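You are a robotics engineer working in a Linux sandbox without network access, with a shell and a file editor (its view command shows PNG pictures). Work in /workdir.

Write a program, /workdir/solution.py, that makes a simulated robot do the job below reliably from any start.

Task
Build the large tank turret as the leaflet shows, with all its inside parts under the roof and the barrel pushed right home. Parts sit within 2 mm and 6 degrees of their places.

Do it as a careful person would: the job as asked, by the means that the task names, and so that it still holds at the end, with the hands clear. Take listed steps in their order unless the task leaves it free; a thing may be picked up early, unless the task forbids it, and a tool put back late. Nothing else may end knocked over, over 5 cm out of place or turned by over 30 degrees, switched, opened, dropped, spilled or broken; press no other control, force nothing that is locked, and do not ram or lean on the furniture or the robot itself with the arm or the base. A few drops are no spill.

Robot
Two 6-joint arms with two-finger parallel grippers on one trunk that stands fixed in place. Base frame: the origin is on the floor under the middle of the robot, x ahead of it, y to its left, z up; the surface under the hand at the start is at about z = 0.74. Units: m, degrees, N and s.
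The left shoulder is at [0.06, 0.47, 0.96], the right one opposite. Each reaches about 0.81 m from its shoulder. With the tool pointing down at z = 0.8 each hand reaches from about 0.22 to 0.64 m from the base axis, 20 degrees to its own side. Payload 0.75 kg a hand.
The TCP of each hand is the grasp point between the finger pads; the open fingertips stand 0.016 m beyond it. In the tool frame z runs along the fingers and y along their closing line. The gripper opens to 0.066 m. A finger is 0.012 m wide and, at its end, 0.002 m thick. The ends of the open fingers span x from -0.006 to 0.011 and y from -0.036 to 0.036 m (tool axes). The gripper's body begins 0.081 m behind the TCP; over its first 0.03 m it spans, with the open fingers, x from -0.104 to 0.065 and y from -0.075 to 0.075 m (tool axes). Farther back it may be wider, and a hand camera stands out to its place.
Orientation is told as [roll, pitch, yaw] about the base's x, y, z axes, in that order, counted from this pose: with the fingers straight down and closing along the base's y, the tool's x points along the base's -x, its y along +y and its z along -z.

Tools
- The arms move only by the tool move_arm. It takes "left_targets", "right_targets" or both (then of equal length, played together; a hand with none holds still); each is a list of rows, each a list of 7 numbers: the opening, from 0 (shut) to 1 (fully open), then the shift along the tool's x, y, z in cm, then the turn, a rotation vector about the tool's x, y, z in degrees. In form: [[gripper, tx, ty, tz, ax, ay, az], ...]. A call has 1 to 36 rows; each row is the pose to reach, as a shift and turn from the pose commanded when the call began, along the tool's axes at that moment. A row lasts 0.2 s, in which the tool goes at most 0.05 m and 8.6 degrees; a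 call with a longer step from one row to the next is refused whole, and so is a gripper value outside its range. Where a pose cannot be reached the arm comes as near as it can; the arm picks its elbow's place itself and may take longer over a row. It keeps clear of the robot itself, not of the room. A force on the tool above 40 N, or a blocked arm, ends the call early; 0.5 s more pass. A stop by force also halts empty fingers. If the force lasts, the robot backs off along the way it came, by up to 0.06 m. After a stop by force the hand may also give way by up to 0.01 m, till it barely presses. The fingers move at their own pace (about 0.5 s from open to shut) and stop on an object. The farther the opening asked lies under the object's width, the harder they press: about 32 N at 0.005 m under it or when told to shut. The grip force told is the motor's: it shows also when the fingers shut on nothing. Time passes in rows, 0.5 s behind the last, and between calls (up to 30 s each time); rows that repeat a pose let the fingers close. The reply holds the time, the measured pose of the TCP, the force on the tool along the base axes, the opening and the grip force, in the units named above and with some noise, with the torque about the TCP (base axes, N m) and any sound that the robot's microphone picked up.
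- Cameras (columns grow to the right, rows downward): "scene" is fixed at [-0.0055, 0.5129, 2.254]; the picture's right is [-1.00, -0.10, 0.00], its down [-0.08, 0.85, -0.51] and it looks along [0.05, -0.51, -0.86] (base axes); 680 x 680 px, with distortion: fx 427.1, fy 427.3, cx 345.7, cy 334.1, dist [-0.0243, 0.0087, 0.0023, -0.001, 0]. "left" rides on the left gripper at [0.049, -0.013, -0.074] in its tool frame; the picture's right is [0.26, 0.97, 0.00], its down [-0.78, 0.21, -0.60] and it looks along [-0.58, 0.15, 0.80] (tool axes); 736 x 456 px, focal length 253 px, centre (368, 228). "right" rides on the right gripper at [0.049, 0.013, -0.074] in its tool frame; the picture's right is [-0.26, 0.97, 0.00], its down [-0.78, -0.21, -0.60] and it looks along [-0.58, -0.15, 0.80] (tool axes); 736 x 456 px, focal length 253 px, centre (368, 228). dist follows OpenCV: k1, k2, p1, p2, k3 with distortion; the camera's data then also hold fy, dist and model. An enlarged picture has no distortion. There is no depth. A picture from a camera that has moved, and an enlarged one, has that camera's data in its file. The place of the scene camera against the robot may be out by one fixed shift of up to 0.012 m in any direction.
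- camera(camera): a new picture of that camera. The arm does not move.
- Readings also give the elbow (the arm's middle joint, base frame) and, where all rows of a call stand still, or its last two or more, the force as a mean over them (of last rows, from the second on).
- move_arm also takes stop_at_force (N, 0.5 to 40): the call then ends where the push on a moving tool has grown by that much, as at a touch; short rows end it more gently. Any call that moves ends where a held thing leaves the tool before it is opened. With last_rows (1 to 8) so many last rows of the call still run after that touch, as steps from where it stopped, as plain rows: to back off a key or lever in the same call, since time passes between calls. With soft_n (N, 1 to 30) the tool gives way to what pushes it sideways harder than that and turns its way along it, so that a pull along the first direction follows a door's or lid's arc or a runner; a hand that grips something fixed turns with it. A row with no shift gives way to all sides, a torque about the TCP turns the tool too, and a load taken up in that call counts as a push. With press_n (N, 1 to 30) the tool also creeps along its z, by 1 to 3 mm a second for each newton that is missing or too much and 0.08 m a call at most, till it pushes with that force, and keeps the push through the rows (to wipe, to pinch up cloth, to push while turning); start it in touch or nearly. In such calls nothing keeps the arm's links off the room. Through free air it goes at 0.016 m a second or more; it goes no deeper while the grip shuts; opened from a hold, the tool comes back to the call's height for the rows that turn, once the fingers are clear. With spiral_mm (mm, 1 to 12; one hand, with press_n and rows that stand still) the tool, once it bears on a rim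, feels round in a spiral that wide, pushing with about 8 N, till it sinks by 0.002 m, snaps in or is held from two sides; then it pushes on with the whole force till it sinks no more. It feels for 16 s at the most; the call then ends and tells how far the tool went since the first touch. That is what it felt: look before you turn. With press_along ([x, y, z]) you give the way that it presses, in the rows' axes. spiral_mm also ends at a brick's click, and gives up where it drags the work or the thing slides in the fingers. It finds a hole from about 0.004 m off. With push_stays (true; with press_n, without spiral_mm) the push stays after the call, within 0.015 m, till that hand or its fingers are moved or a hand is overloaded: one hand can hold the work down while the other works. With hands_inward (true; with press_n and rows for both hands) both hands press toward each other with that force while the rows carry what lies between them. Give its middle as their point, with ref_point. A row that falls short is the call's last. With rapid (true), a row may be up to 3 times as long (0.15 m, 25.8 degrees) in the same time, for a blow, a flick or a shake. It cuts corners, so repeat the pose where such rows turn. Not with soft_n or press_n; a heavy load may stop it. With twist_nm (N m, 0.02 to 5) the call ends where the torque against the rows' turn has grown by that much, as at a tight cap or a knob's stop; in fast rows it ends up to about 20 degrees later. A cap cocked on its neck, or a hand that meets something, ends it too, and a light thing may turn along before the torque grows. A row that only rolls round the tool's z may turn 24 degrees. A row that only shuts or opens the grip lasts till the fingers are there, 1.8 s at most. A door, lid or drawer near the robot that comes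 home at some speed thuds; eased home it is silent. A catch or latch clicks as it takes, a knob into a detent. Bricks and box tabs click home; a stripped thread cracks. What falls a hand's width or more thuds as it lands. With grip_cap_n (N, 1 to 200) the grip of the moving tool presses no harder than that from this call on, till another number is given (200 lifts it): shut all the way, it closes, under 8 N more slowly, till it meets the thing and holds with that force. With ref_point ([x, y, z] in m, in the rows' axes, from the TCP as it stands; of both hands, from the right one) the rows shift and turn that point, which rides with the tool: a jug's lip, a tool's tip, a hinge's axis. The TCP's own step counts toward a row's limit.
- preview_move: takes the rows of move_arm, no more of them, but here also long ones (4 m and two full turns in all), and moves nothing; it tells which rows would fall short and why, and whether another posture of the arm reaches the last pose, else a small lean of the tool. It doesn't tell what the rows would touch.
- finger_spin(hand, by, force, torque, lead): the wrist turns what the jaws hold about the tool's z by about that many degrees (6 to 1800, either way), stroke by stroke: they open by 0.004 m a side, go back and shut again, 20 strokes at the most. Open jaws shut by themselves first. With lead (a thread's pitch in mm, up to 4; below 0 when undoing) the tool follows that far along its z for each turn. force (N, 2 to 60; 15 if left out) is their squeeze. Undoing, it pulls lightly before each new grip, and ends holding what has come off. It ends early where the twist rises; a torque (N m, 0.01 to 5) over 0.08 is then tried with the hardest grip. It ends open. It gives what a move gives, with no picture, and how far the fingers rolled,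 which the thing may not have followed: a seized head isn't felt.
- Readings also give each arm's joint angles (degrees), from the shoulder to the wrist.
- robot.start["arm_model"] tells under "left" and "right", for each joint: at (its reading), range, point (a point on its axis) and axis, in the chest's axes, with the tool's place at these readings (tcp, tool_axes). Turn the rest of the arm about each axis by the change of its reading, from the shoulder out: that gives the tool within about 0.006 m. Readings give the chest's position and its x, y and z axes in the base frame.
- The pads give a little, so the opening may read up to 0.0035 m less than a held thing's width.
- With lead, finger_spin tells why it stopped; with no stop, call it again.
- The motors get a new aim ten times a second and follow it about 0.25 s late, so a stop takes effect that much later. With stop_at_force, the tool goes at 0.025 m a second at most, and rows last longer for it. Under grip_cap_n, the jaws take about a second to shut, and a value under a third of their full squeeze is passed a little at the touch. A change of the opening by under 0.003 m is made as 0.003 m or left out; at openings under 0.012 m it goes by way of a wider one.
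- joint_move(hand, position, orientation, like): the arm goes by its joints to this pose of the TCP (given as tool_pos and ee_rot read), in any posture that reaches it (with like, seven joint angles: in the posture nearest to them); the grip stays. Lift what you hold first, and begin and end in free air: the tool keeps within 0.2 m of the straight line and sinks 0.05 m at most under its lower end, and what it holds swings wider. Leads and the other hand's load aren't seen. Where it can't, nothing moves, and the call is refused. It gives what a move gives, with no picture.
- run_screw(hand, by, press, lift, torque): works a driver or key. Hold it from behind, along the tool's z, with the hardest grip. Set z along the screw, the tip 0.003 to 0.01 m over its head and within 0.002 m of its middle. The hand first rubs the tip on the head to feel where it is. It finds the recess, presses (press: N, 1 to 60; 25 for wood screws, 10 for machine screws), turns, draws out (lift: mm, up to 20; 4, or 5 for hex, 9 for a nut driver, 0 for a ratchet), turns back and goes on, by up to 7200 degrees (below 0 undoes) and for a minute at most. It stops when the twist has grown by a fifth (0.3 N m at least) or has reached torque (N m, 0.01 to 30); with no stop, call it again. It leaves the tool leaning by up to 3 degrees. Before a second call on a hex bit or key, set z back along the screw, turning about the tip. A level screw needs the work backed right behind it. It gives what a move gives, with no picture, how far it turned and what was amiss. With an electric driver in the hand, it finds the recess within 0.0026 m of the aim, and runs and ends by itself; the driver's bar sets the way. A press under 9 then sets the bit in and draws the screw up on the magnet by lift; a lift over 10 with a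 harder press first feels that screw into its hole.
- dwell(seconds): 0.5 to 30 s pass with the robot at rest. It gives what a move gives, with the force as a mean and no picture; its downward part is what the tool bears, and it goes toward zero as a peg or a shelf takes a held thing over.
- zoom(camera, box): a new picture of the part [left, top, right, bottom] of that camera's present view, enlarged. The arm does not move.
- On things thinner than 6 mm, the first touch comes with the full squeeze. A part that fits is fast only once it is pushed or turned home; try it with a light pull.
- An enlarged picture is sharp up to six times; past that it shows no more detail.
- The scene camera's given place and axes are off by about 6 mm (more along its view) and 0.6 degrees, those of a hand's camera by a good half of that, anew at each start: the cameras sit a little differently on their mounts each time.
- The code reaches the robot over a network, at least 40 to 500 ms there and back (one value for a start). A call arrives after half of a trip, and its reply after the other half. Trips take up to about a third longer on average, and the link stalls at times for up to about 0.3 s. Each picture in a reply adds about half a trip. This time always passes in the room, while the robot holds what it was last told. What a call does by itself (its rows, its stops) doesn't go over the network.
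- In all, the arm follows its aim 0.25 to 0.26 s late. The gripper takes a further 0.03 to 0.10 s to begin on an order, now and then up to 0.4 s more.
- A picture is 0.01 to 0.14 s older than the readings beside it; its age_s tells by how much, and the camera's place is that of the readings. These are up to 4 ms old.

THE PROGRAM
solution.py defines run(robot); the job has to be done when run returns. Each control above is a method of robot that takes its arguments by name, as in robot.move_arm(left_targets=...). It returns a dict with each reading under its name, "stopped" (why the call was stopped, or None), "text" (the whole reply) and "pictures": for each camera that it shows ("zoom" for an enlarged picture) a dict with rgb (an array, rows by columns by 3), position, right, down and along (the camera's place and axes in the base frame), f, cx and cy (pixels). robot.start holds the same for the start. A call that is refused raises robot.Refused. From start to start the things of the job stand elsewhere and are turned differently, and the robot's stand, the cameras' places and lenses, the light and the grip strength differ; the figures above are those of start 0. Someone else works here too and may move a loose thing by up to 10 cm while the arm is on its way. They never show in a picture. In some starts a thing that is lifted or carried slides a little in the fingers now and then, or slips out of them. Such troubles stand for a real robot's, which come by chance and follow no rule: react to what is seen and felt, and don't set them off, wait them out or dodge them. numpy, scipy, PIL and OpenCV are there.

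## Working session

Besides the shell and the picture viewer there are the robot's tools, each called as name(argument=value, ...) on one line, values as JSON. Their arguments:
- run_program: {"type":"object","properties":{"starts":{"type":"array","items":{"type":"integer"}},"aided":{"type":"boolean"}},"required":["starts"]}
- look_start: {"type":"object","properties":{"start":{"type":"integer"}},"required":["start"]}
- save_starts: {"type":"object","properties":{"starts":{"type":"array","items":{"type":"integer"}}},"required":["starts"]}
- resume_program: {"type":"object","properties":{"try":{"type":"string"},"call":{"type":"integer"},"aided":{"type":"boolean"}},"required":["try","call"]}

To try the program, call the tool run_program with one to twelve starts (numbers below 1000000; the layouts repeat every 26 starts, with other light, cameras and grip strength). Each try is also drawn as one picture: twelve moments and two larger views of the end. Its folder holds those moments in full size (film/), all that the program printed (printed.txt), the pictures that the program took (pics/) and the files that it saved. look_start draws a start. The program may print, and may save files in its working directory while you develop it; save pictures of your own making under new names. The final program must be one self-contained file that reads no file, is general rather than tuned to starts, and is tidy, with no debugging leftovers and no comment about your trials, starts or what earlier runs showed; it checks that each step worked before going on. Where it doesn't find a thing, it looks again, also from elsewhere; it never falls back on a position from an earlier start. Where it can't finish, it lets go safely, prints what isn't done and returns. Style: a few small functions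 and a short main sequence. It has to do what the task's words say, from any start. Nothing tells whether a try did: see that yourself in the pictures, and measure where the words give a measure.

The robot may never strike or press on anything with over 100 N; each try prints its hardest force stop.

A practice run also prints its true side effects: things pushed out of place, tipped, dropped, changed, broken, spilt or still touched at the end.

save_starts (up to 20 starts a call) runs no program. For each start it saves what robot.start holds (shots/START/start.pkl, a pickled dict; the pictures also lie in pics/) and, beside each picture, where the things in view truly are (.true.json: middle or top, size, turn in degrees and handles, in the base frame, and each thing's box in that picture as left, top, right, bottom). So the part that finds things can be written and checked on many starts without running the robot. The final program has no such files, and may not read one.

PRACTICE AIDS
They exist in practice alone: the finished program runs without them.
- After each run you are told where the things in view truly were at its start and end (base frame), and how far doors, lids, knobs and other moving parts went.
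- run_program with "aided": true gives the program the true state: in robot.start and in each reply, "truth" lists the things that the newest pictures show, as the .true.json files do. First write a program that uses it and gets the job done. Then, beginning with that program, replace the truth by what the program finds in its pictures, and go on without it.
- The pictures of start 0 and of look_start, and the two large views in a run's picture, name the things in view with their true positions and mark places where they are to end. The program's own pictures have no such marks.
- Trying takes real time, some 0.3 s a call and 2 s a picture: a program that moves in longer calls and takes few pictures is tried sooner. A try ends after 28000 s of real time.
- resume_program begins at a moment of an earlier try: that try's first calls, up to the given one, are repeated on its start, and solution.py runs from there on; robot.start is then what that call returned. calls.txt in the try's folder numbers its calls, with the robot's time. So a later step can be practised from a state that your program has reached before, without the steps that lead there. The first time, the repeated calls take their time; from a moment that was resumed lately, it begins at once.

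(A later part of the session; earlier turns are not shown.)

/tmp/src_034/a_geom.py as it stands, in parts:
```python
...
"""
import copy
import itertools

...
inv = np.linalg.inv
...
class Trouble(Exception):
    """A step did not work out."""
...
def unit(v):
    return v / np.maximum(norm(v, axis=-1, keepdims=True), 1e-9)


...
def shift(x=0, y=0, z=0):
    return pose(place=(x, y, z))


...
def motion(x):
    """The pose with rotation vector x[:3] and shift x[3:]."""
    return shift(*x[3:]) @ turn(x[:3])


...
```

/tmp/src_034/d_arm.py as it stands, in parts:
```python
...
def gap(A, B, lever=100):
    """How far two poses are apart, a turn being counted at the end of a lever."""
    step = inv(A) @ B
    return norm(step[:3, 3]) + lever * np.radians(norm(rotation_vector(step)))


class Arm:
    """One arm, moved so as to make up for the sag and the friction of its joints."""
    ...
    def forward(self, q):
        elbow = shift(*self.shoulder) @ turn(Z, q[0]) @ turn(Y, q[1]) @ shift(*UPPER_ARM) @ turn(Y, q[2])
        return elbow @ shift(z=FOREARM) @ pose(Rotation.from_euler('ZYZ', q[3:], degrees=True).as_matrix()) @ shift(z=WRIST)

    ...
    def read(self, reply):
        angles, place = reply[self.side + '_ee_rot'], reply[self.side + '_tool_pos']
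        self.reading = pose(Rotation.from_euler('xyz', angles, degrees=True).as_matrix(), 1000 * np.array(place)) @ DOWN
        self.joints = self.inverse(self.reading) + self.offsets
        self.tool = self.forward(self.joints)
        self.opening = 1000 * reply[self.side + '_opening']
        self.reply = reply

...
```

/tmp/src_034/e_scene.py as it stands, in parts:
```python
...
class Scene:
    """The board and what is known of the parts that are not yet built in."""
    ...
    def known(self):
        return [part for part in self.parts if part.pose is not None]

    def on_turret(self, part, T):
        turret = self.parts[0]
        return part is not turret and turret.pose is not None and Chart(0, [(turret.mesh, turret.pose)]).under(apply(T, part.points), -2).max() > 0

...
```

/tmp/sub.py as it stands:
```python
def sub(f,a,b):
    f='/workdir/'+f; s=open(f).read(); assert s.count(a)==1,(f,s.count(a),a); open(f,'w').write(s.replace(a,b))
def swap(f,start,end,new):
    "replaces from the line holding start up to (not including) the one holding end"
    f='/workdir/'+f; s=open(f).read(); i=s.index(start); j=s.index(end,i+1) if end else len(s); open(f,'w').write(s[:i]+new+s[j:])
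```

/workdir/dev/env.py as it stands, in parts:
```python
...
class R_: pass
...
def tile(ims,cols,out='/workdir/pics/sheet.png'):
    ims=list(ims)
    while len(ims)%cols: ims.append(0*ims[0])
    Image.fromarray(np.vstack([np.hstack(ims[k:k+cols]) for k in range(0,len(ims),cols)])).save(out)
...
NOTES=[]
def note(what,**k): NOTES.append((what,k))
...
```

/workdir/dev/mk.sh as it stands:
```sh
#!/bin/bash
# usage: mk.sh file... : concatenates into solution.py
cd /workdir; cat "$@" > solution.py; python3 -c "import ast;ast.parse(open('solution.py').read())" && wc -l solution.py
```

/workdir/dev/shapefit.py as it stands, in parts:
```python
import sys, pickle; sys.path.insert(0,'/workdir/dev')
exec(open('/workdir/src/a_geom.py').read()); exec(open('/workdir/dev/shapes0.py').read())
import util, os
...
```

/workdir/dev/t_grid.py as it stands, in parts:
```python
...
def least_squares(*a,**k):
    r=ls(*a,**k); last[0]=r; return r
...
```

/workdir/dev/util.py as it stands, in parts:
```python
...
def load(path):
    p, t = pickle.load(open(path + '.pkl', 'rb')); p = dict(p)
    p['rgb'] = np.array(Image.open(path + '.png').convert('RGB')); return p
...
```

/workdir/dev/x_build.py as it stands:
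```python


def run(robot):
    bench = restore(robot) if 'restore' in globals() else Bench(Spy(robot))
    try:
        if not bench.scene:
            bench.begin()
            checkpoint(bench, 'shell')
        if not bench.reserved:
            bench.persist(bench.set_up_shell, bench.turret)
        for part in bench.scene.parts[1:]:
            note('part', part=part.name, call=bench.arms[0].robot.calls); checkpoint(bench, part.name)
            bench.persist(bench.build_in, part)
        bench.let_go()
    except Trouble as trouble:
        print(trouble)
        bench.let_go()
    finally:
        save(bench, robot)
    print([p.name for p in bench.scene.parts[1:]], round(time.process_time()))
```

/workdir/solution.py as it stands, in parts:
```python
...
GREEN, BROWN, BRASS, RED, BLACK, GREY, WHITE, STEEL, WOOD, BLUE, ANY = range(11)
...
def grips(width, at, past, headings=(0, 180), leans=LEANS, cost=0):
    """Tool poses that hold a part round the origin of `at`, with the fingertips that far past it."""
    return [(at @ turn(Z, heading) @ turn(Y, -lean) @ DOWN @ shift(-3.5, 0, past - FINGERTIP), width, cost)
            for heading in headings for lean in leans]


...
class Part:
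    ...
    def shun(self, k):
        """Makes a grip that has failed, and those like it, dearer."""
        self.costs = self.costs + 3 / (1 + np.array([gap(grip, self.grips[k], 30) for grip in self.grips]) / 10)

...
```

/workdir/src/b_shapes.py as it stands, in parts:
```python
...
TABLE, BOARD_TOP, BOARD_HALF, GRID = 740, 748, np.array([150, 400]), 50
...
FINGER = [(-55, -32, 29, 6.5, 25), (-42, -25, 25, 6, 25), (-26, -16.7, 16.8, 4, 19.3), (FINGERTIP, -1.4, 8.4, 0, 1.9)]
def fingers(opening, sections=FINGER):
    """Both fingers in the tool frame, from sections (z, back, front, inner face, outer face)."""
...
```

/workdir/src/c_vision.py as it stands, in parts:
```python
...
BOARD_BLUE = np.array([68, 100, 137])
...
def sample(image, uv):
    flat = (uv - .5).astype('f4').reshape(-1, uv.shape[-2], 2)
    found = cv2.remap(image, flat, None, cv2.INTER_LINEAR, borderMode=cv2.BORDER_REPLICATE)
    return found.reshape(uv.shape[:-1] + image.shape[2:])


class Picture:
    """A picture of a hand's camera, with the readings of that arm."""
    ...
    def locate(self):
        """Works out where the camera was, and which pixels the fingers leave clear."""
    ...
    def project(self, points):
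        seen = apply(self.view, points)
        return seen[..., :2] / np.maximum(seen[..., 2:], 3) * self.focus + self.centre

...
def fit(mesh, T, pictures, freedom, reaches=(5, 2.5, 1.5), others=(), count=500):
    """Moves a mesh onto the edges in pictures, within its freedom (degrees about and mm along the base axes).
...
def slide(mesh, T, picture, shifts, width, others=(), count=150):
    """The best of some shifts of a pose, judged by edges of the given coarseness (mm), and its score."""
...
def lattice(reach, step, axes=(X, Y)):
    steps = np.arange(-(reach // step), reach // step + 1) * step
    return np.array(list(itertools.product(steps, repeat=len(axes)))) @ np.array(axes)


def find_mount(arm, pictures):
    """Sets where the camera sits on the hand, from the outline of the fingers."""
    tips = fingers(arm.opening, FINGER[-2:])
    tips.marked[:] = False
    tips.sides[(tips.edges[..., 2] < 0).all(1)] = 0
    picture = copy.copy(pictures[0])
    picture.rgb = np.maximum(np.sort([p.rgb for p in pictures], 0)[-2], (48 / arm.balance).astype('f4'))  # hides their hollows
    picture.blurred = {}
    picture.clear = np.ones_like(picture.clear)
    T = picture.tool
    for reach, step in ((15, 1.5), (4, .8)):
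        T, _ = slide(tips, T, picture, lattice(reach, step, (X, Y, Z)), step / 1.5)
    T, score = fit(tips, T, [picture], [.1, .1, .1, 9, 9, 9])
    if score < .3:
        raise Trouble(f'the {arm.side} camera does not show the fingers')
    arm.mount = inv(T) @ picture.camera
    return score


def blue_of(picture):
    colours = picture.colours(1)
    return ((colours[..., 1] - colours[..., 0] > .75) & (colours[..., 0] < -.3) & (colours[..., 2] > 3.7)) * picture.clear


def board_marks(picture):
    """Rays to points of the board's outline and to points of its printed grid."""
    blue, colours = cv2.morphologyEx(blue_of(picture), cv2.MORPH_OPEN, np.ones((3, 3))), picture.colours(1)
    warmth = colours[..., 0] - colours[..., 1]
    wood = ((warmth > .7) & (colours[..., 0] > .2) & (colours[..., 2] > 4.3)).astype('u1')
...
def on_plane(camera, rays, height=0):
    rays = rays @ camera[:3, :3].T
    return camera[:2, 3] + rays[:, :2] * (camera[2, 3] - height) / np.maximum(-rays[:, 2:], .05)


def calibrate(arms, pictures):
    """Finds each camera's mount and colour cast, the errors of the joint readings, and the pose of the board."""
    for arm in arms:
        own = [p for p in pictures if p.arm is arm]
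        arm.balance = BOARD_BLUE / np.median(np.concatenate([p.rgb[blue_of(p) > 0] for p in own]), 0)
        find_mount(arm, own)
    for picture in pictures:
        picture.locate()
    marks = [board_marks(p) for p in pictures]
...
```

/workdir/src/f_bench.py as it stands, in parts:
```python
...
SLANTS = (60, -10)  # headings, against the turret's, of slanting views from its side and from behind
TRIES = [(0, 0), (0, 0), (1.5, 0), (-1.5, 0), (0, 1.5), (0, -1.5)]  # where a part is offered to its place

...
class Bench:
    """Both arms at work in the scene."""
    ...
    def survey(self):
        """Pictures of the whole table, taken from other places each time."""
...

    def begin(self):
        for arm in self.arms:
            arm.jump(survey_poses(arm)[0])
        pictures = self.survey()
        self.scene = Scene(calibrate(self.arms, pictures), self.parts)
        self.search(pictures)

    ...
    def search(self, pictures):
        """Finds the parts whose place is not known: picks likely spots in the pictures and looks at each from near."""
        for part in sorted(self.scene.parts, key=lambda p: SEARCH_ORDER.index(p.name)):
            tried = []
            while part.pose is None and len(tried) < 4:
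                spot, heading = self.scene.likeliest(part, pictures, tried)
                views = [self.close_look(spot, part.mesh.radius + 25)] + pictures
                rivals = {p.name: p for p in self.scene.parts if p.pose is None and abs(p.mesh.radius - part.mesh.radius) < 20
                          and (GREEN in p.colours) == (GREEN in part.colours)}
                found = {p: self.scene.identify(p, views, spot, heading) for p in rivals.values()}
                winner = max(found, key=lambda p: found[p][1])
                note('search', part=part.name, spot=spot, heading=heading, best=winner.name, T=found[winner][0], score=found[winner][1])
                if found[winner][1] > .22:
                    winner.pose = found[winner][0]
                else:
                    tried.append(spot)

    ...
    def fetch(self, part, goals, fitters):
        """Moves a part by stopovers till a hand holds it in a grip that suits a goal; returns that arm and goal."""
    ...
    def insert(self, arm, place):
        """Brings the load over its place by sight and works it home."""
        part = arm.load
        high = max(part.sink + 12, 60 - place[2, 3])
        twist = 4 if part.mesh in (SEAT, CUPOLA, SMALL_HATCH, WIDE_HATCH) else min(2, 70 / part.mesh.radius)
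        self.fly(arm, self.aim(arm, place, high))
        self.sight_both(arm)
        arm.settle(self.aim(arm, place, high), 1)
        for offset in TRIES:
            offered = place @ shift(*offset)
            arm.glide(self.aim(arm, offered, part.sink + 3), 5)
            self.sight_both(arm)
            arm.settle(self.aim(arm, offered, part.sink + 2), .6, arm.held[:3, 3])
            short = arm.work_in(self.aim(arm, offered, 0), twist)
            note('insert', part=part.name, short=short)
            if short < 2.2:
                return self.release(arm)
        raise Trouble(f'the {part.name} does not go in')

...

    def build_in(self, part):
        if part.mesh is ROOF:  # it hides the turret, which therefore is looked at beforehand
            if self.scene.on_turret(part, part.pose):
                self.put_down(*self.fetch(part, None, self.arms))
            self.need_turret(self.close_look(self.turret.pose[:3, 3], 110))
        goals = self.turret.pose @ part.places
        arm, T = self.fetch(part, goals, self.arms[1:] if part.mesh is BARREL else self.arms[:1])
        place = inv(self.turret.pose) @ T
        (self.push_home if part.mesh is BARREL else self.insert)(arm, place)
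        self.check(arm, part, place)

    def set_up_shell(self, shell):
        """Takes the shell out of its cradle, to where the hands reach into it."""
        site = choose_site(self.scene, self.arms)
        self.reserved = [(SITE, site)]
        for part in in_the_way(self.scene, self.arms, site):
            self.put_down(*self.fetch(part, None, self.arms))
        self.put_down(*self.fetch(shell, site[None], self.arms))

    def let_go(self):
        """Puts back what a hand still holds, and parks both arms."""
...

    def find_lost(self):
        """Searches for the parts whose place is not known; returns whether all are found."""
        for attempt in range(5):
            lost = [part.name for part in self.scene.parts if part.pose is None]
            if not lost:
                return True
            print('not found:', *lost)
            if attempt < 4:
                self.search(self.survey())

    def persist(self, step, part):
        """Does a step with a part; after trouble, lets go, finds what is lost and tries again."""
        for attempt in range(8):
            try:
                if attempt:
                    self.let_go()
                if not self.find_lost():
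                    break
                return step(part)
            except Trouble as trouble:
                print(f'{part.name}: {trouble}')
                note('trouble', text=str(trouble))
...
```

View /workdir/pics/rect.png

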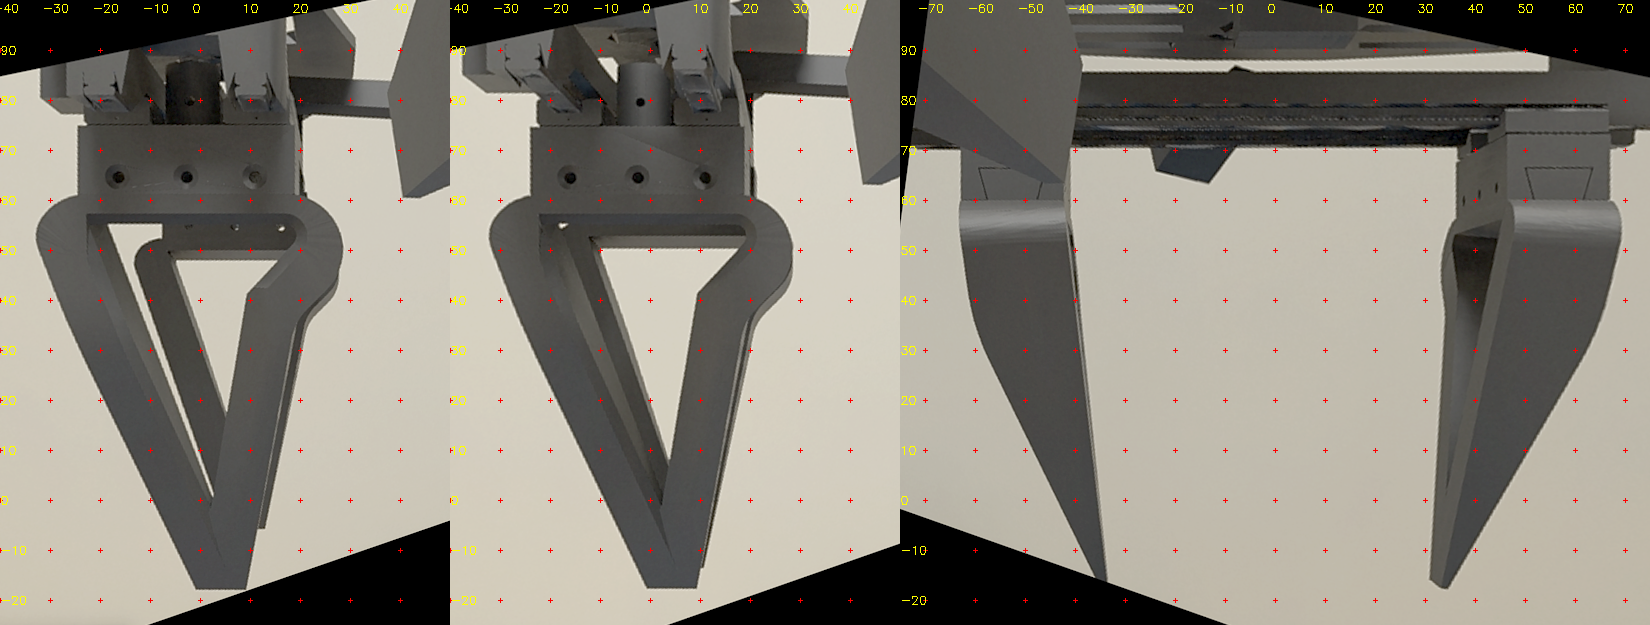

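View /workdir/runs/003_start0/leaf.png

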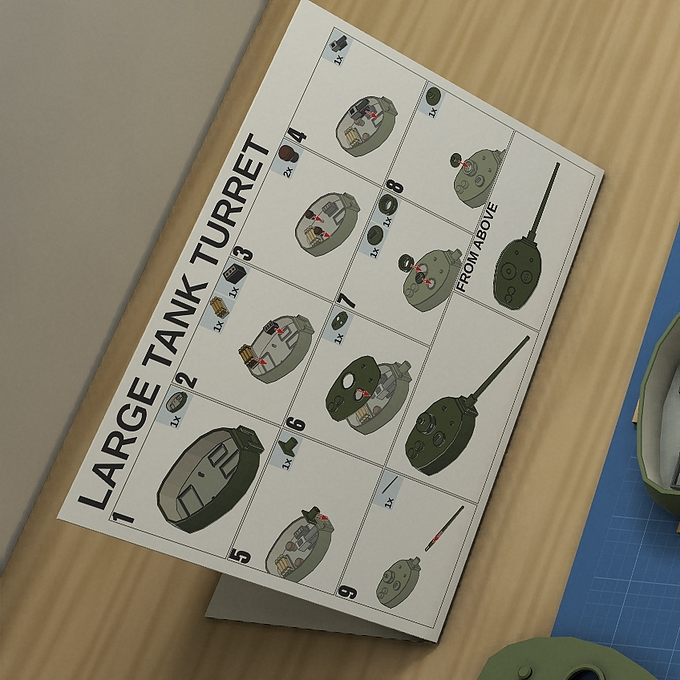

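```bash
cd /workdir; cat > /tmp/e4.py <<'EOF'
import sys; sys.path.insert(0,'/tmp')
from sub import *
swap('src/c_vision.py',"def find_mount(","def blue_of",'''def find_mount(arm, pictures):
    """Sets where the camera sits on the hand, from the outline of the fingers."""
    tips = fingers(arm.opening, FINGER[-2:])
    tips.marked[:] = False
    tips.sides[(tips.edges[..., 2] < 0).all(1)] = 0
    picture = copy.copy(pictures[0])
    bright = np.sort([p.rgb for p in pictures], 0)[-2]
    picture.rgb = np.maximum(bright, (48 / arm.balance).astype('f4'))  # hides the fingers' hollows
    picture.blurred, picture.clear = {}, np.ones_like(picture.clear)
    T = picture.tool
    for reach, step in ((15, 1.5), (4, .8)):
        T, _ = slide(tips, T, picture, lattice(reach, step, (X, Y, Z)), step / 1.5)
    T, score = fit(tips, T, [picture], [.1, .1, .1, 9, 9, 9])
    note('mount', score=score)
    if score < .3:
        raise Trouble(f'the {arm.side} camera does not show the fingers')
    arm.mount = inv(T) @ picture.camera


def find_balance(arm, pictures):
    """Sets the factors that take out a camera's colour cast, from the blue of the board."""
    blue = np.concatenate([p.rgb[blue_of(p) > 0] for p in pictures])
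    if len(blue) < 10000:
        raise Trouble(f'the {arm.side} camera does not show the board')
    arm.balance = BOARD_BLUE / np.median(blue, 0)


''')
swap('src/c_vision.py',"def calibrate(",None,'''def rough_board(pictures):
    """The place, square to the robot, where the board would cover the most blue."""
    ground = lattice(700, 10).reshape(141, 141, 3) + [400, 0, BOARD_TOP]
    votes = sum(sample((2. * blue_of(p) - 1) * p.clear, p.project(ground)) * (unit(p.camera[:3, 3] - ground)[..., 2] > .5)
                for p in pictures)
    return shift(*ground.reshape(-1, 3)[cv2.blur(np.sign(votes), tuple(BOARD_HALF[::-1] // 5 + 1)).argmax()])


def calibrate(arms, pictures):
    """Finds each camera's mount and colour cast, the errors of the joint readings, and the pose of the board."""
    for arm in arms:
        find_balance(arm, [p for p in pictures if p.arm is arm])
        find_mount(arm, [p for p in pictures if p.arm is arm])
    for picture in pictures:
        picture.locate()
    marks, guess = [board_marks(p) for p in pictures], rough_board(pictures)
    doubt = np.r_[np.tile([3] * 6 + [.4] * 6, 2), 10, 50, 50, .5]  # joints and mount of each arm, then the board

    def unpack(x):
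        errors = {arm: (y[:6], motion(y[6:]) @ arm.mount) for arm, y in zip(arms, x[:24].reshape(2, 12))}
        return guess @ motion([0, 0, *x[24:]]), errors

    def misses(x, spread, grid):
        board, errors = unpack(x)
        out = [x / doubt]
        for picture, (rim, lines) in zip(pictures, marks):
            offsets, mount = errors[picture.arm]
            camera = inv(board) @ picture.arm.forward(picture.readings + offsets) @ mount
            miss = (np.abs(on_plane(camera, rim)) - BOARD_HALF).max(1)
            if grid:
                off = (on_plane(camera, lines) + GRID / 2) % GRID - GRID / 2
                miss = np.r_[miss[::4], off[np.arange(len(off)), np.abs(off).argmin(1)]]
            out.append(.5 * miss / np.hypot(miss, spread))
        return np.concatenate(out)

    x = np.zeros(len(doubt))
    for stage in ((30, False), (10, False), (3, False), (3, True), (1.2, True)):
        x = least_squares(misses, x, x_scale=doubt, args=stage, max_nfev=12, ftol=1e-4).x
    note('calibrated', share=np.mean(np.abs(misses(x, 1.2, True)) < .35))
    if np.mean(np.abs(misses(x, 1.2, True)) < .35) < .3:
        raise Trouble("the board's grid is not made out")
    board, errors = unpack(x)
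    for arm in arms:
        arm.offsets, arm.mount = errors[arm]
        arm.read(arm.reply)
    for picture in pictures:
        picture.locate()
    return board
''')
EOF
python3 /tmp/e4.py; cd dev; cat > t_cal2.py <<'EOF'
from env import *
for f in sys.argv[1:]:
    L=pickle.load(open(f+'/log.pkl','rb')); r=R_(); r.start=L['start']; arms=[Arm(r,s) for s in ('left','right')]; pics=[]
    for what,k in L['log']:
        if what=='picture' and len(pics)<14:
            a=arms[k['side']=='right']; a.read(k['reply']); d=dict(k['data']); d['rgb']=cv2.imdecode(d['rgb'],1); pics.append(Picture(a,d))
    NOTES.clear(); B=calibrate(arms,pics)
    print(f[-11:],[round(float(list(k.values())[0]),2) for w,k in NOTES],gap(B,L['cal'][0]).round(2),[int(sum(blue_of(p).sum() for p in pics if p.arm is a)) for a in arms])
EOF
(python3 t_cal2.py ../runs/033_start* > /tmp/a.txt &  python3 t_cal2.py ../runs/034_start* > /tmp/b.txt; wait); cat /tmp/a.txt /tmp/b.txt
```

```text
/033_start0 [0.72, 0.78, 0.66] 0.0 [275362, 337167]
/033_start1 [0.76, 0.75, 0.65] 0.0 [325495, 384479]
033_start10 [0.66, 0.74, 0.62] 0.0 [323808, 406271]
033_start11 [0.74, 0.7, 0.66] 0.0 [364584, 301781]
033_start12 [0.72, 0.76, 0.68] 0.0 [317585, 335663]
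033_start22 [0.75, 0.75, 0.66] 0.0 [290319, 364318]
033_start25 [0.76, 0.7, 0.63] 0.0 [328893, 377293]
/033_start3 [0.73, 0.72, 0.67] 0.0 [310642, 367731]
/033_start4 [0.74, 0.74, 0.61] 0.0 [260085, 400503]
/033_start7 [0.72, 0.73, 0.71] 0.0 [348802, 379640]
/033_start8 [0.74, 0.75, 0.68] 0.0 [303623, 357578]
/033_start9 [0.74, 0.78, 0.65] 0.0 [291705, 362156]
034_start12 [0.73, 0.77, 0.67] 0.0 [315840, 336306]
034_start14 [0.68, 0.75, 0.67] 0.0 [274327, 374359]
034_start15 [0.74, 0.77, 0.66] 0.0 [295901, 341942]
034_start16 [0.79, 0.76, 0.61] 0.0 [294733, 377025]
034_start17 [0.79, 0.74, 0.62] 0.0 [287935, 380660]
034_start18 [0.75, 0.77, 0.68] 0.0 [310594, 373231]
034_start20 [0.7, 0.77, 0.68] 0.0 [308385, 384658]
034_start22 [0.75, 0.75, 0.66] 0.0 [291738, 363810]
034_start23 [0.76, 0.76, 0.64] 0.0 [240716, 381849]
034_start24 [0.79, 0.74, 0.64] 0.0 [287591, 375131]
/034_start3 [0.72, 0.74, 0.65] 0.0 [311576, 362551]
/034_start5 [0.77, 0.69, 0.65] 0.0 [328898, 347416]
```

```bash
cd /workdir; cat > /tmp/e5.py <<'EOF'
import sys; sys.path.insert(0,'/tmp')
from sub import *
sub('src/c_vision.py',"""    note('calibrated', share=np.mean(np.abs(misses(x, 1.2, True)) < .35))
    if np.mean(np.abs(misses(x, 1.2, True)) < .35) < .3:""","""    if np.quantile(np.abs(misses(x, 1.2, True)), .4) > .35:""")
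sub('src/c_vision.py',"    note('mount', score=score)\n","")
swap('src/f_bench.py',"    def find_lost(self",None,'''    def find_lost(self):
        """Searches again for the parts whose place is not known."""
        if self.scene.lost():
            self.search(self.survey())
        if self.scene.lost():
            raise Trouble('not found: ' + ', '.join(part.name for part in self.scene.lost()))

    def persist(self, step, *parts):
        """Does a step; after trouble, lets go and tries again, by and by with other grips."""
        for attempt in range(TRIES):
            try:
                if attempt:
                    self.let_go()
                return step(*parts)
            except Trouble as trouble:
                print(trouble)
                note('trouble', text=str(trouble))
                if attempt and self.last_grip:
                    self.last_grip[0].shun(self.last_grip[1])
        raise Trouble('giving up')
''')
s=open('src/f_bench.py').read()
s=s.replace("TRIES = [(0, 0), (0, 0), (1.5, 0), (-1.5, 0), (0, 1.5), (0, -1.5)]  # where a part is offered to its place","OFFERS = [(0, 0), (0, 0), (1.5, 0), (-1.5, 0), (0, 1.5), (0, -1.5)]  # shifts at which a part is offered to its place\nTRIES = 9").replace("for offset in TRIES","for offset in OFFERS")
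open('src/f_bench.py','w').write(s)
sub('src/f_bench.py',"""    def build_in(self, part):
""","""    def build_in(self, part):
        \"\"\"Fetches a part, fits it and looks whether it sits.\"\"\"
        self.find_lost()
""")
sub('src/f_bench.py',"""    def set_up_shell(self, shell):
        \"\"\"Takes the shell out of its cradle, to where the hands reach into it.\"\"\"
""","""    def set_up_shell(self):
        \"\"\"Takes the shell out of its cradle, to where the hands reach into it.\"\"\"
        self.find_lost()
""")
sub('src/f_bench.py',"self.fetch(shell, site[None]","self.fetch(self.turret, site[None]")
sub('src/f_bench.py',"""    def begin(self):
""","""    def begin(self):
        \"\"\"Finds the board, and by it the errors of the arms and cameras, and then the parts.\"\"\"
""")
sub('src/f_bench.py',"""        self.scene = Scene(calibrate(self.arms, pictures), self.parts)""","""        self.scene = self.scene or Scene(calibrate(self.arms, pictures), self.parts)""")
sub('src/e_scene.py',"""    def on_turret(""","""    def lost(self):
        return [part for part in self.parts if part.pose is None]

    def on_turret(""")
sub('src/f_bench.py',"""{p.name: p for p in self.scene.parts if p.pose is None and abs(p.mesh.radius - part.mesh.radius) < 20
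                          and (GREEN in p.colours) == (GREEN in part.colours)}""","""{p.name: p for p in self.scene.lost() if abs(p.mesh.radius - part.mesh.radius) < 20
                          and (GREEN in p.colours) == (GREEN in part.colours)}""")
open('src/g_main.py','w').write('''

def run(robot):
    bench = Bench(robot)
    to_do = bench.parts[1:]
    with contextlib.suppress(Trouble):
        bench.persist(bench.begin)
        bench.persist(bench.set_up_shell)
        while to_do:
            bench.persist(bench.build_in, to_do[0])
            to_do.pop(0)
    with contextlib.suppress(Trouble):
        bench.persist(bench.let_go)
    print('not built in: ' + ', '.join(part.name for part in to_do) if to_do else 'the turret is built')
''')
sub('src/a_geom.py',"import copy\n","import contextlib\nimport copy\n")
sub('dev/x_build.py',"bench.begin()","bench.persist(bench.begin)")
sub('dev/x_build.py',"bench.persist(bench.set_up_shell, bench.turret)","bench.persist(bench.set_up_shell)")
EOF
python3 /tmp/e5.py; cat > dev/final.sh <<'EOF'
#!/bin/bash
# builds the tidy solution.py
cd /workdir; cat src/*.py | grep -v "^ *note(" > solution.py; python3 -c "import solution" && wc -l solution.py; rm -rf __pycache__; grep -n "note(" solution.py
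EOF
chmod +x dev/final.sh; dev/final.sh; python3 -m pyflakes solution.py 2>&1 | head; awk 'length>125' solution.py | wc -l; awk 'length>120' solution.py | wc -l
```

```text
1455 solution.py
python3.13: No module named pyflakes
25
54
```

```bash
cd /workdir; dev/mk.sh src/*.py dev/logger.py dev/x_build.py
```

```text
1548 solution.py
```

run_program(starts=[28,32,39,45,47,26,27,30,33,34,35,48], aided=true)

```text
start 28: the program ran to its end; ended at 1294 s after 565 calls; force stops 0; side effects: none; picture: runs/035_start28/film.png
truly, at the start (base frame, m): model breech middle [0.314, 0.316, 0.762], turned 142.0 degrees; model radio middle [0.436, 0.376, 0.761], turned -91.0 degrees; stowage rack middle [0.499, 0.256, 0.763], turned 156.0 degrees; round turret seat middle [0.386, 0.044, 0.761], turned -127.0 degrees; round turret seat middle [0.504, -0.14, 0.761], turned 89.0 degrees; turret roof middle [0.562, 0.389, 0.76], turned 17.0 degrees; turret cupola middle [0.53, -0.233, 0.759], turned 73.0 degrees; wide cupola hatch middle [0.46, -0.294, 0.758], turned 165.0 degrees; small roof hatch middle [0.382, -0.357, 0.755], turned 101.0 degrees; turret mantlet middle [0.556, -0.142, 0.763], turned -130.0 degrees; model barrel middle [0.339, -0.164, 0.754], turned 107.0 degrees; turret project board middle [0.485, 0.05, 0.752], turned -90.0 degrees; large turret shell middle [0.54, 0.099, 0.773], turned -90.0 degrees
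truly, at the end (base frame, m): turret roof middle [0.395, 0.211, 0.804], turned -112.0 degrees; turret cupola middle [0.421, 0.203, 0.81], turned 8.0 degrees; wide cupola hatch middle [0.42, 0.203, 0.825], turned 139.0 degrees; small roof hatch middle [0.367, 0.216, 0.808], turned -112.0 degrees; turret mantlet middle [0.353, 0.109, 0.775], turned -112.0 degrees; model barrel middle [0.312, 0.008, 0.769], turned -112.0 degrees; large turret shell middle [0.393, 0.206, 0.773], turned -112.0 degrees; duster middle [0.581, -0.612, 0.756], its own corners [[0.523, -0.676, 0.741], [0.483, -0.604, 0.743], [0.667, -0.594, 0.741], [0.647, -0.681, 0.741]], 27% lying open
[] 110

start 32: the program ran to its end; ended at 1271 s after 599 calls; force stops 0; side effects: none; picture: runs/035_start32/film.png
truly, at the start (base frame, m): model breech middle [0.463, 0.39, 0.766], turned -153.0 degrees; model radio middle [0.436, 0.443, 0.761], turned 178.0 degrees; stowage rack middle [0.67, 0.255, 0.763], turned -68.0 degrees; round turret seat middle [0.369, 0.036, 0.75], turned -74.0 degrees; turret roof middle [0.625, 0.406, 0.76], turned 67.0 degrees; turret cupola middle [0.562, -0.205, 0.759], turned 86.0 degrees; wide cupola hatch middle [0.546, -0.343, 0.758], turned -151.0 degrees; small roof hatch middle [0.448, -0.32, 0.757], turned 149.0 degrees; turret mantlet middle [0.495, -0.042, 0.763], turned -25.0 degrees; model barrel middle [0.423, -0.113, 0.764], turned -90.0 degrees; turret project board middle [0.535, 0.05, 0.752], turned -90.0 degrees; large turret shell middle [0.59, 0.099, 0.773], turned -90.0 degrees
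truly, at the end (base frame, m): turret roof middle [0.453, 0.221, 0.804], turned -119.0 degrees; turret cupola middle [0.477, 0.21, 0.81], turned 61.0 degrees; wide cupola hatch middle [0.476, 0.21, 0.825], turned -82.0 degrees; small roof hatch middle [0.426, 0.229, 0.808], turned -117.0 degrees; turret mantlet middle [0.399, 0.125, 0.775], turned -119.0 degrees; model barrel middle [0.346, 0.03, 0.769], turned -119.0 degrees; large turret shell middle [0.451, 0.217, 0.773], turned -119.0 degrees
[] 114

start 39: the program ran to its end; ended at 1369 s after 610 calls; force stops 0; side effects: none; picture: runs/035_start39/film.png
truly, at the start (base frame, m): model breech middle [0.293, 0.345, 0.766], turned 118.0 degrees; model radio middle [0.408, 0.318, 0.761], turned 87.0 degrees; stowage rack middle [0.369, -0.05, 0.763], turned 29.0 degrees; round turret seat middle [0.327, 0.156, 0.761], turned -25.0 degrees; round turret seat middle [0.294, 0.041, 0.761], turned -113.0 degrees; turret roof middle [0.465, 0.211, 0.76], turned -4.0 degrees; turret cupola middle [0.4, -0.427, 0.759], turned 91.0 degrees; wide cupola hatch middle [0.456, -0.274, 0.758], turned 169.0 degrees; small roof hatch middle [0.523, -0.194, 0.757], turned 159.0 degrees; turret mantlet middle [0.279, -0.187, 0.759], turned 16.0 degrees; model barrel middle [0.323, -0.213, 0.764], turned -90.0 degrees; large turret shell middle [0.49, -0.001, 0.773], turned -90.0 degrees; turret project board middle [0.435, -0.05, 0.752], turned -90.0 degrees; turret leaflet middle [0.698, -0.03, 0.873], turned -90.0 degrees
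truly, at the end (base frame, m): turret roof middle [0.343, 0.203, 0.804], turned -89.0 degrees; turret cupola middle [0.369, 0.205, 0.81], turned -29.0 degrees; wide cupola hatch middle [0.369, 0.204, 0.825], turned -59.0 degrees; small roof hatch middle [0.315, 0.197, 0.808], turned -88.0 degrees; turret mantlet middle [0.345, 0.093, 0.775], turned -89.0 degrees; model barrel middle [0.347, -0.016, 0.768], turned -89.0 degrees; large turret shell middle [0.343, 0.198, 0.773], turned -89.0 degrees; turret project board middle [0.435, -0.05, 0.752], turned -90.0 degrees
there is no way to take the roof
[] 144

start 45: the program ran to its end; ended at 1398 s after 634 calls; force stops 0; side effects: none; picture: runs/035_start45/film.png
truly, at the start (base frame, m): model breech middle [0.525, 0.316, 0.766], turned -164.0 degrees; model radio middle [0.399, 0.359, 0.761], turned 140.0 degrees; stowage rack middle [0.37, 0.222, 0.759], turned 4.0 degrees; round turret seat middle [0.466, 0.27, 0.761], turned -5.0 degrees; round turret seat middle [0.44, 0.091, 0.761], turned -65.0 degrees; turret roof middle [0.662, 0.452, 0.758], turned -25.0 degrees; turret cupola middle [0.526, -0.31, 0.756], turned 98.0 degrees; wide cupola hatch middle [0.474, -0.23, 0.758], turned -44.0 degrees; small roof hatch middle [0.547, -0.118, 0.757], turned -56.0 degrees; turret mantlet middle [0.587, -0.036, 0.763], turned -28.0 degrees; model barrel middle [0.347, -0.021, 0.746], turned -103.0 degrees; turret project board middle [0.535, 0.1, 0.752], turned -90.0 degrees; large turret shell middle [0.59, 0.149, 0.773], turned -90.0 degrees
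truly, at the end (base frame, m): turret roof middle [0.451, 0.231, 0.804], turned -121.0 degrees; turret cupola middle [0.475, 0.219, 0.81], turned 59.0 degrees; wide cupola hatch middle [0.475, 0.22, 0.825], turned 56.0 degrees; small roof hatch middle [0.424, 0.24, 0.808], turned -120.0 degrees; turret mantlet middle [0.395, 0.136, 0.775], turned -120.0 degrees; model barrel middle [0.34, 0.042, 0.769], turned -121.0 degrees; large turret shell middle [0.448, 0.227, 0.773], turned -120.0 degrees
the breech is no longer where it was
[] 129

start 47: the program ran to its end; ended at 1435 s after 647 calls; force stops 0; side effects: none; picture: runs/035_start47/film.png
truly, at the start (base frame, m): model breech middle [0.313, 0.281, 0.766], turned 45.0 degrees; model radio middle [0.349, 0.339, 0.761], turned 5.0 degrees; stowage rack middle [0.366, -0.008, 0.763], turned -95.0 degrees; round turret seat middle [0.398, 0.379, 0.761], turned -126.0 degrees; round turret seat middle [0.291, -0.076, 0.761], turned -84.0 degrees; turret roof middle [0.526, 0.347, 0.76], turned -72.0 degrees; turret cupola middle [0.475, -0.232, 0.759], turned -98.0 degrees; wide cupola hatch middle [0.448, -0.373, 0.758], turned -178.0 degrees; small roof hatch middle [0.277, -0.233, 0.754], turned 143.0 degrees; turret mantlet middle [0.473, -0.114, 0.763], turned 3.0 degrees; model barrel middle [0.323, -0.163, 0.764], turned -90.0 degrees; turret project board middle [0.435, 0.0, 0.752], turned -90.0 degrees; large turret shell middle [0.49, 0.049, 0.773], turned -90.0 degrees
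truly, at the end (base frame, m): turret roof middle [0.393, 0.227, 0.804], turned -108.0 degrees; turret cupola middle [0.418, 0.22, 0.81], turned -170.0 degrees; wide cupola hatch middle [0.418, 0.22, 0.825], turned -169.0 degrees; small roof hatch middle [0.364, 0.229, 0.808], turned -107.0 degrees; turret mantlet middle [0.359, 0.122, 0.775], turned -108.0 degrees; model barrel middle [0.327, 0.018, 0.768], turned -107.0 degrees; large turret shell middle [0.391, 0.223, 0.773], turned -108.0 degrees; duster middle [0.531, -0.662, 0.756], its own corners [[0.473, -0.726, 0.741], [0.433, -0.654, 0.743], [0.618, -0.643, 0.741], [0.597, -0.731, 0.741]], 27% lying open
[] 117

start 26: the program ran to its end; ended at 1473 s after 683 calls; force stops 0; side effects: none; picture: runs/035_start26/film.png
truly, at the start (base frame, m): model breech middle [0.432, 0.294, 0.766], turned 38.0 degrees; model radio middle [0.469, 0.157, 0.761], turned -105.0 degrees; stowage rack middle [0.399, -0.046, 0.763], turned 83.0 degrees; round turret seat middle [0.592, -0.178, 0.761], turned -22.0 degrees; round turret seat middle [0.443, 0.225, 0.761], turned -149.0 degrees; turret roof middle [0.642, 0.264, 0.76], turned -13.0 degrees; turret cupola middle [0.568, -0.307, 0.759], turned 61.0 degrees; wide cupola hatch middle [0.489, -0.314, 0.758], turned -170.0 degrees; small roof hatch middle [0.6, -0.226, 0.757], turned -170.0 degrees; turret mantlet middle [0.529, -0.148, 0.763], turned -112.0 degrees; model barrel middle [0.423, -0.213, 0.764], turned -90.0 degrees; large turret shell middle [0.59, -0.001, 0.773], turned -90.0 degrees; turret project board middle [0.535, -0.05, 0.752], turned -90.0 degrees
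truly, at the end (base frame, m): turret roof middle [0.443, 0.209, 0.804], turned -116.0 degrees; turret cupola middle [0.468, 0.199, 0.81], turned 4.0 degrees; wide cupola hatch middle [0.468, 0.199, 0.825], turned 176.0 degrees; small roof hatch middle [0.416, 0.216, 0.808], turned 67.0 degrees; turret mantlet middle [0.394, 0.111, 0.775], turned -116.0 degrees; model barrel middle [0.345, 0.013, 0.769], turned -116.0 degrees; large turret shell middle [0.441, 0.205, 0.773], turned -116.0 degrees
the left arm was stopped: stopped in row 8 (left hand): the held thing left the tool; the commanded pose is now the measured one
[] 127

start 27: the program ran to its end; ended at 1327 s after 623 calls; force stops 0; side effects: none; picture: runs/035_start27/film.png
truly, at the start (base frame, m): model breech middle [0.287, 0.314, 0.766], turned 128.0 degrees; model radio middle [0.372, 0.21, 0.761], turned 46.0 degrees; stowage rack middle [0.299, 0.017, 0.763], turned 178.0 degrees; round turret seat middle [0.378, 0.394, 0.761], turned 68.0 degrees; round turret seat middle [0.515, -0.096, 0.761], turned 160.0 degrees; turret roof middle [0.522, 0.336, 0.76], turned -17.0 degrees; turret cupola middle [0.457, -0.25, 0.759], turned 149.0 degrees; wide cupola hatch middle [0.427, -0.394, 0.758], turned 14.0 degrees; small roof hatch middle [0.275, -0.351, 0.754], turned 9.0 degrees; turret mantlet middle [0.261, -0.238, 0.755], turned 169.0 degrees; model barrel middle [0.323, -0.163, 0.764], turned -90.0 degrees; turret project board middle [0.435, 0.0, 0.752], turned -90.0 degrees; large turret shell middle [0.49, 0.049, 0.773], turned -90.0 degrees; turret leaflet middle [0.704, -0.019, 0.873], turned -89.0 degrees
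truly, at the end (base frame, m): turret roof middle [0.364, 0.196, 0.804], turned -100.0 degrees; turret cupola middle [0.391, 0.193, 0.81], turned 140.0 degrees; wide cupola hatch middle [0.391, 0.193, 0.825], turned 105.0 degrees; small roof hatch middle [0.336, 0.195, 0.808], turned -100.0 degrees; turret mantlet middle [0.346, 0.087, 0.775], turned -100.0 degrees; model barrel middle [0.327, -0.021, 0.772], turned -100.0 degrees; large turret shell middle [0.364, 0.191, 0.773], turned -100.0 degrees; duster middle [0.531, -0.662, 0.756], its own corners [[0.473, -0.726, 0.741], [0.433, -0.654, 0.743], [0.617, -0.644, 0.741], [0.597, -0.731, 0.741]], 27% lying open
the radio is no longer where it was
[] 136

start 30: the program ran to its end; ended at 1347 s after 597 calls; force stops 0; side effects: none; picture: runs/035_start30/film.png
truly, at the start (base frame, m): model breech middle [0.326, 0.286, 0.766], turned 61.0 degrees; model radio middle [0.276, 0.007, 0.753], turned -91.0 degrees; stowage rack middle [0.504, -0.178, 0.763], turned 132.0 degrees; round turret seat middle [0.292, -0.043, 0.761], turned -179.0 degrees; round turret seat middle [0.388, 0.101, 0.761], turned -139.0 degrees; turret roof middle [0.461, 0.241, 0.76], turned -88.0 degrees; turret cupola middle [0.49, -0.363, 0.759], turned 14.0 degrees; wide cupola hatch middle [0.368, -0.483, 0.75], turned -1.0 degrees; small roof hatch middle [0.286, -0.412, 0.757], turned -19.0 degrees; turret mantlet middle [0.369, -0.219, 0.763], turned 0.0 degrees; model barrel middle [0.323, -0.213, 0.764], turned -90.0 degrees; large turret shell middle [0.49, -0.001, 0.773], turned -90.0 degrees; turret project board middle [0.435, -0.05, 0.752], turned -90.0 degrees; turret leaflet middle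 [0.759, 0.071, 0.873], turned -101.0 degrees
truly, at the end (base frame, m): turret roof middle [0.351, 0.14, 0.804], turned -90.0 degrees; turret cupola middle [0.377, 0.142, 0.81], turned 31.0 degrees; wide cupola hatch middle [0.377, 0.141, 0.825], turned 80.0 degrees; small roof hatch middle [0.322, 0.134, 0.808], turned 90.0 degrees; turret mantlet middle [0.352, 0.03, 0.775], turned -90.0 degrees; model barrel middle [0.351, -0.079, 0.769], turned -90.0 degrees; large turret shell middle [0.351, 0.136, 0.773], turned -90.0 degrees; turret project board middle [0.435, -0.05, 0.752], turned -90.0 degrees
[] 119

start 33: the program ran to its end; ended at 1313 s after 596 calls; force stops 0; side effects: none; picture: runs/035_start33/film.png
truly, at the start (base frame, m): model breech middle [0.356, 0.299, 0.766], turned 45.0 degrees; model radio middle [0.578, 0.187, 0.761], turned -127.0 degrees; stowage rack middle [0.336, 0.006, 0.763], turned 148.0 degrees; round turret seat middle [0.437, -0.051, 0.761], turned 55.0 degrees; round turret seat middle [0.342, -0.169, 0.761], turned -90.0 degrees; turret roof middle [0.611, 0.361, 0.758], turned 104.0 degrees; turret cupola middle [0.519, -0.26, 0.759], turned 17.0 degrees; wide cupola hatch middle [0.524, -0.358, 0.758], turned 169.0 degrees; small roof hatch middle [0.564, -0.199, 0.757], turned -90.0 degrees; turret mantlet middle [0.544, -0.107, 0.763], turned 152.0 degrees; model barrel middle [0.373, -0.163, 0.764], turned -90.0 degrees; turret project board middle [0.485, 0.0, 0.752], turned -90.0 degrees; large turret shell middle [0.54, 0.049, 0.773], turned -90.0 degrees
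truly, at the end (base frame, m): turret roof middle [0.409, 0.209, 0.804], turned -110.0 degrees; turret cupola middle [0.435, 0.202, 0.81], turned 10.0 degrees; wide cupola hatch middle [0.435, 0.202, 0.825], turned 139.0 degrees; small roof hatch middle [0.381, 0.213, 0.808], turned 71.0 degrees; turret mantlet middle [0.372, 0.106, 0.775], turned -110.0 degrees; model barrel middle [0.334, 0.003, 0.768], turned -110.0 degrees; large turret shell middle [0.408, 0.205, 0.773], turned -110.0 degrees
[] 120

start 34: the program ran to its end; ended at 1496 s after 633 calls; force stops 0; side effects: none; picture: runs/035_start34/film.png
truly, at the start (base frame, m): model breech middle [0.42, 0.387, 0.766], turned 140.0 degrees; model radio middle [0.627, 0.181, 0.761], turned -68.0 degrees; stowage rack middle [0.573, -0.143, 0.763], turned -50.0 degrees; round turret seat middle [0.485, -0.161, 0.761], turned 150.0 degrees; round turret seat middle [0.438, 0.185, 0.761], turned -100.0 degrees; turret roof middle [0.563, 0.328, 0.76], turned -173.0 degrees; turret cupola middle [0.508, -0.265, 0.759], turned 101.0 degrees; wide cupola hatch middle [0.491, -0.398, 0.758], turned 167.0 degrees; small roof hatch middle [0.427, -0.054, 0.757], turned -42.0 degrees; turret mantlet middle [0.388, 0.002, 0.763], turned 1.0 degrees; model barrel middle [0.342, -0.088, 0.754], turned 90.0 degrees; turret project board middle [0.485, 0.0, 0.752], turned -90.0 degrees; large turret shell middle [0.54, 0.049, 0.773], turned -90.0 degrees
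truly, at the end (base frame, m): turret roof middle [0.402, 0.214, 0.804], turned -109.0 degrees; turret cupola middle [0.428, 0.207, 0.81], turned 7.0 degrees; wide cupola hatch middle [0.427, 0.207, 0.825], turned -95.0 degrees; small roof hatch middle [0.374, 0.218, 0.808], turned 72.0 degrees; turret mantlet middle [0.366, 0.111, 0.775], turned -109.0 degrees; model barrel middle [0.329, 0.007, 0.769], turned -110.0 degrees; large turret shell middle [0.4, 0.21, 0.773], turned -109.0 degrees
the rack is no longer where it was
[] 128

start 35: the program ran to its end; ended at 1345 s after 617 calls; force stops 0; side effects: none; picture: runs/035_start35/film.png
truly, at the start (base frame, m): model breech middle [0.372, 0.294, 0.766], turned 75.0 degrees; model radio middle [0.375, 0.375, 0.761], turned 5.0 degrees; stowage rack middle [0.317, -0.106, 0.76], turned 101.0 degrees; round turret seat middle [0.436, 0.062, 0.761], turned 61.0 degrees; round turret seat middle [0.41, -0.028, 0.761], turned 85.0 degrees; turret roof middle [0.52, 0.327, 0.76], turned -70.0 degrees; turret cupola middle [0.477, -0.234, 0.759], turned 7.0 degrees; wide cupola hatch middle [0.477, -0.438, 0.75], turned 130.0 degrees; small roof hatch middle [0.419, -0.148, 0.758], turned -99.0 degrees; turret mantlet middle [0.514, -0.173, 0.763], turned -161.0 degrees; model barrel middle [0.373, -0.163, 0.764], turned -90.0 degrees; turret project board middle [0.485, 0.0, 0.752], turned -90.0 degrees; large turret shell middle [0.54, 0.049, 0.773], turned -90.0 degrees
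truly, at the end (base frame, m): turret roof middle [0.408, 0.208, 0.804], turned -111.0 degrees; turret cupola middle [0.433, 0.2, 0.81], turned -53.0 degrees; wide cupola hatch middle [0.433, 0.2, 0.825], turned 69.0 degrees; small roof hatch middle [0.38, 0.212, 0.808], turned 69.0 degrees; turret mantlet middle [0.369, 0.106, 0.775], turned -111.0 degrees; model barrel middle [0.329, 0.004, 0.768], turned -112.0 degrees; large turret shell middle [0.406, 0.204, 0.773], turned -111.0 degrees
[] 116

start 48: the program ran to its end; ended at 1704 s after 793 calls; force stops 0; side effects: none; picture: runs/035_start48/film.png
truly, at the start (base frame, m): model breech middle [0.686, 0.232, 0.751], turned 69.0 degrees; model radio middle [0.336, 0.296, 0.761], turned -9.0 degrees; stowage rack middle [0.448, 0.146, 0.763], turned -131.0 degrees; round turret seat middle [0.448, -0.109, 0.761], turned -89.0 degrees; round turret seat middle [0.325, 0.12, 0.753], turned -165.0 degrees; turret roof middle [0.478, 0.329, 0.76], turned 52.0 degrees; turret cupola middle [0.519, -0.362, 0.759], turned 48.0 degrees; wide cupola hatch middle [0.491, -0.272, 0.758], turned -167.0 degrees; small roof hatch middle [0.581, -0.166, 0.757], turned 13.0 degrees; turret mantlet middle [0.499, -0.174, 0.763], turned 37.0 degrees; model barrel middle [0.396, -0.16, 0.754], turned -92.0 degrees; turret project board middle [0.485, -0.05, 0.752], turned -90.0 degrees; large turret shell middle [0.54, -0.001, 0.773], turned -90.0 degrees
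truly, at the end (base frame, m): turret roof middle [0.399, 0.156, 0.804], turned -109.0 degrees; turret cupola middle [0.425, 0.148, 0.81], turned 11.0 degrees; wide cupola hatch middle [0.425, 0.148, 0.825], turned 166.0 degrees; small roof hatch middle [0.371, 0.159, 0.808], turned 71.0 degrees; turret mantlet middle [0.362, 0.052, 0.775], turned -110.0 degrees; model barrel middle [0.325, -0.051, 0.769], turned -110.0 degrees; large turret shell middle [0.397, 0.151, 0.773], turned -110.0 degrees
the left arm was stopped: stopped in row 5 (left hand): the held thing left the tool; the commanded pose is now the measured one
[] 138
```

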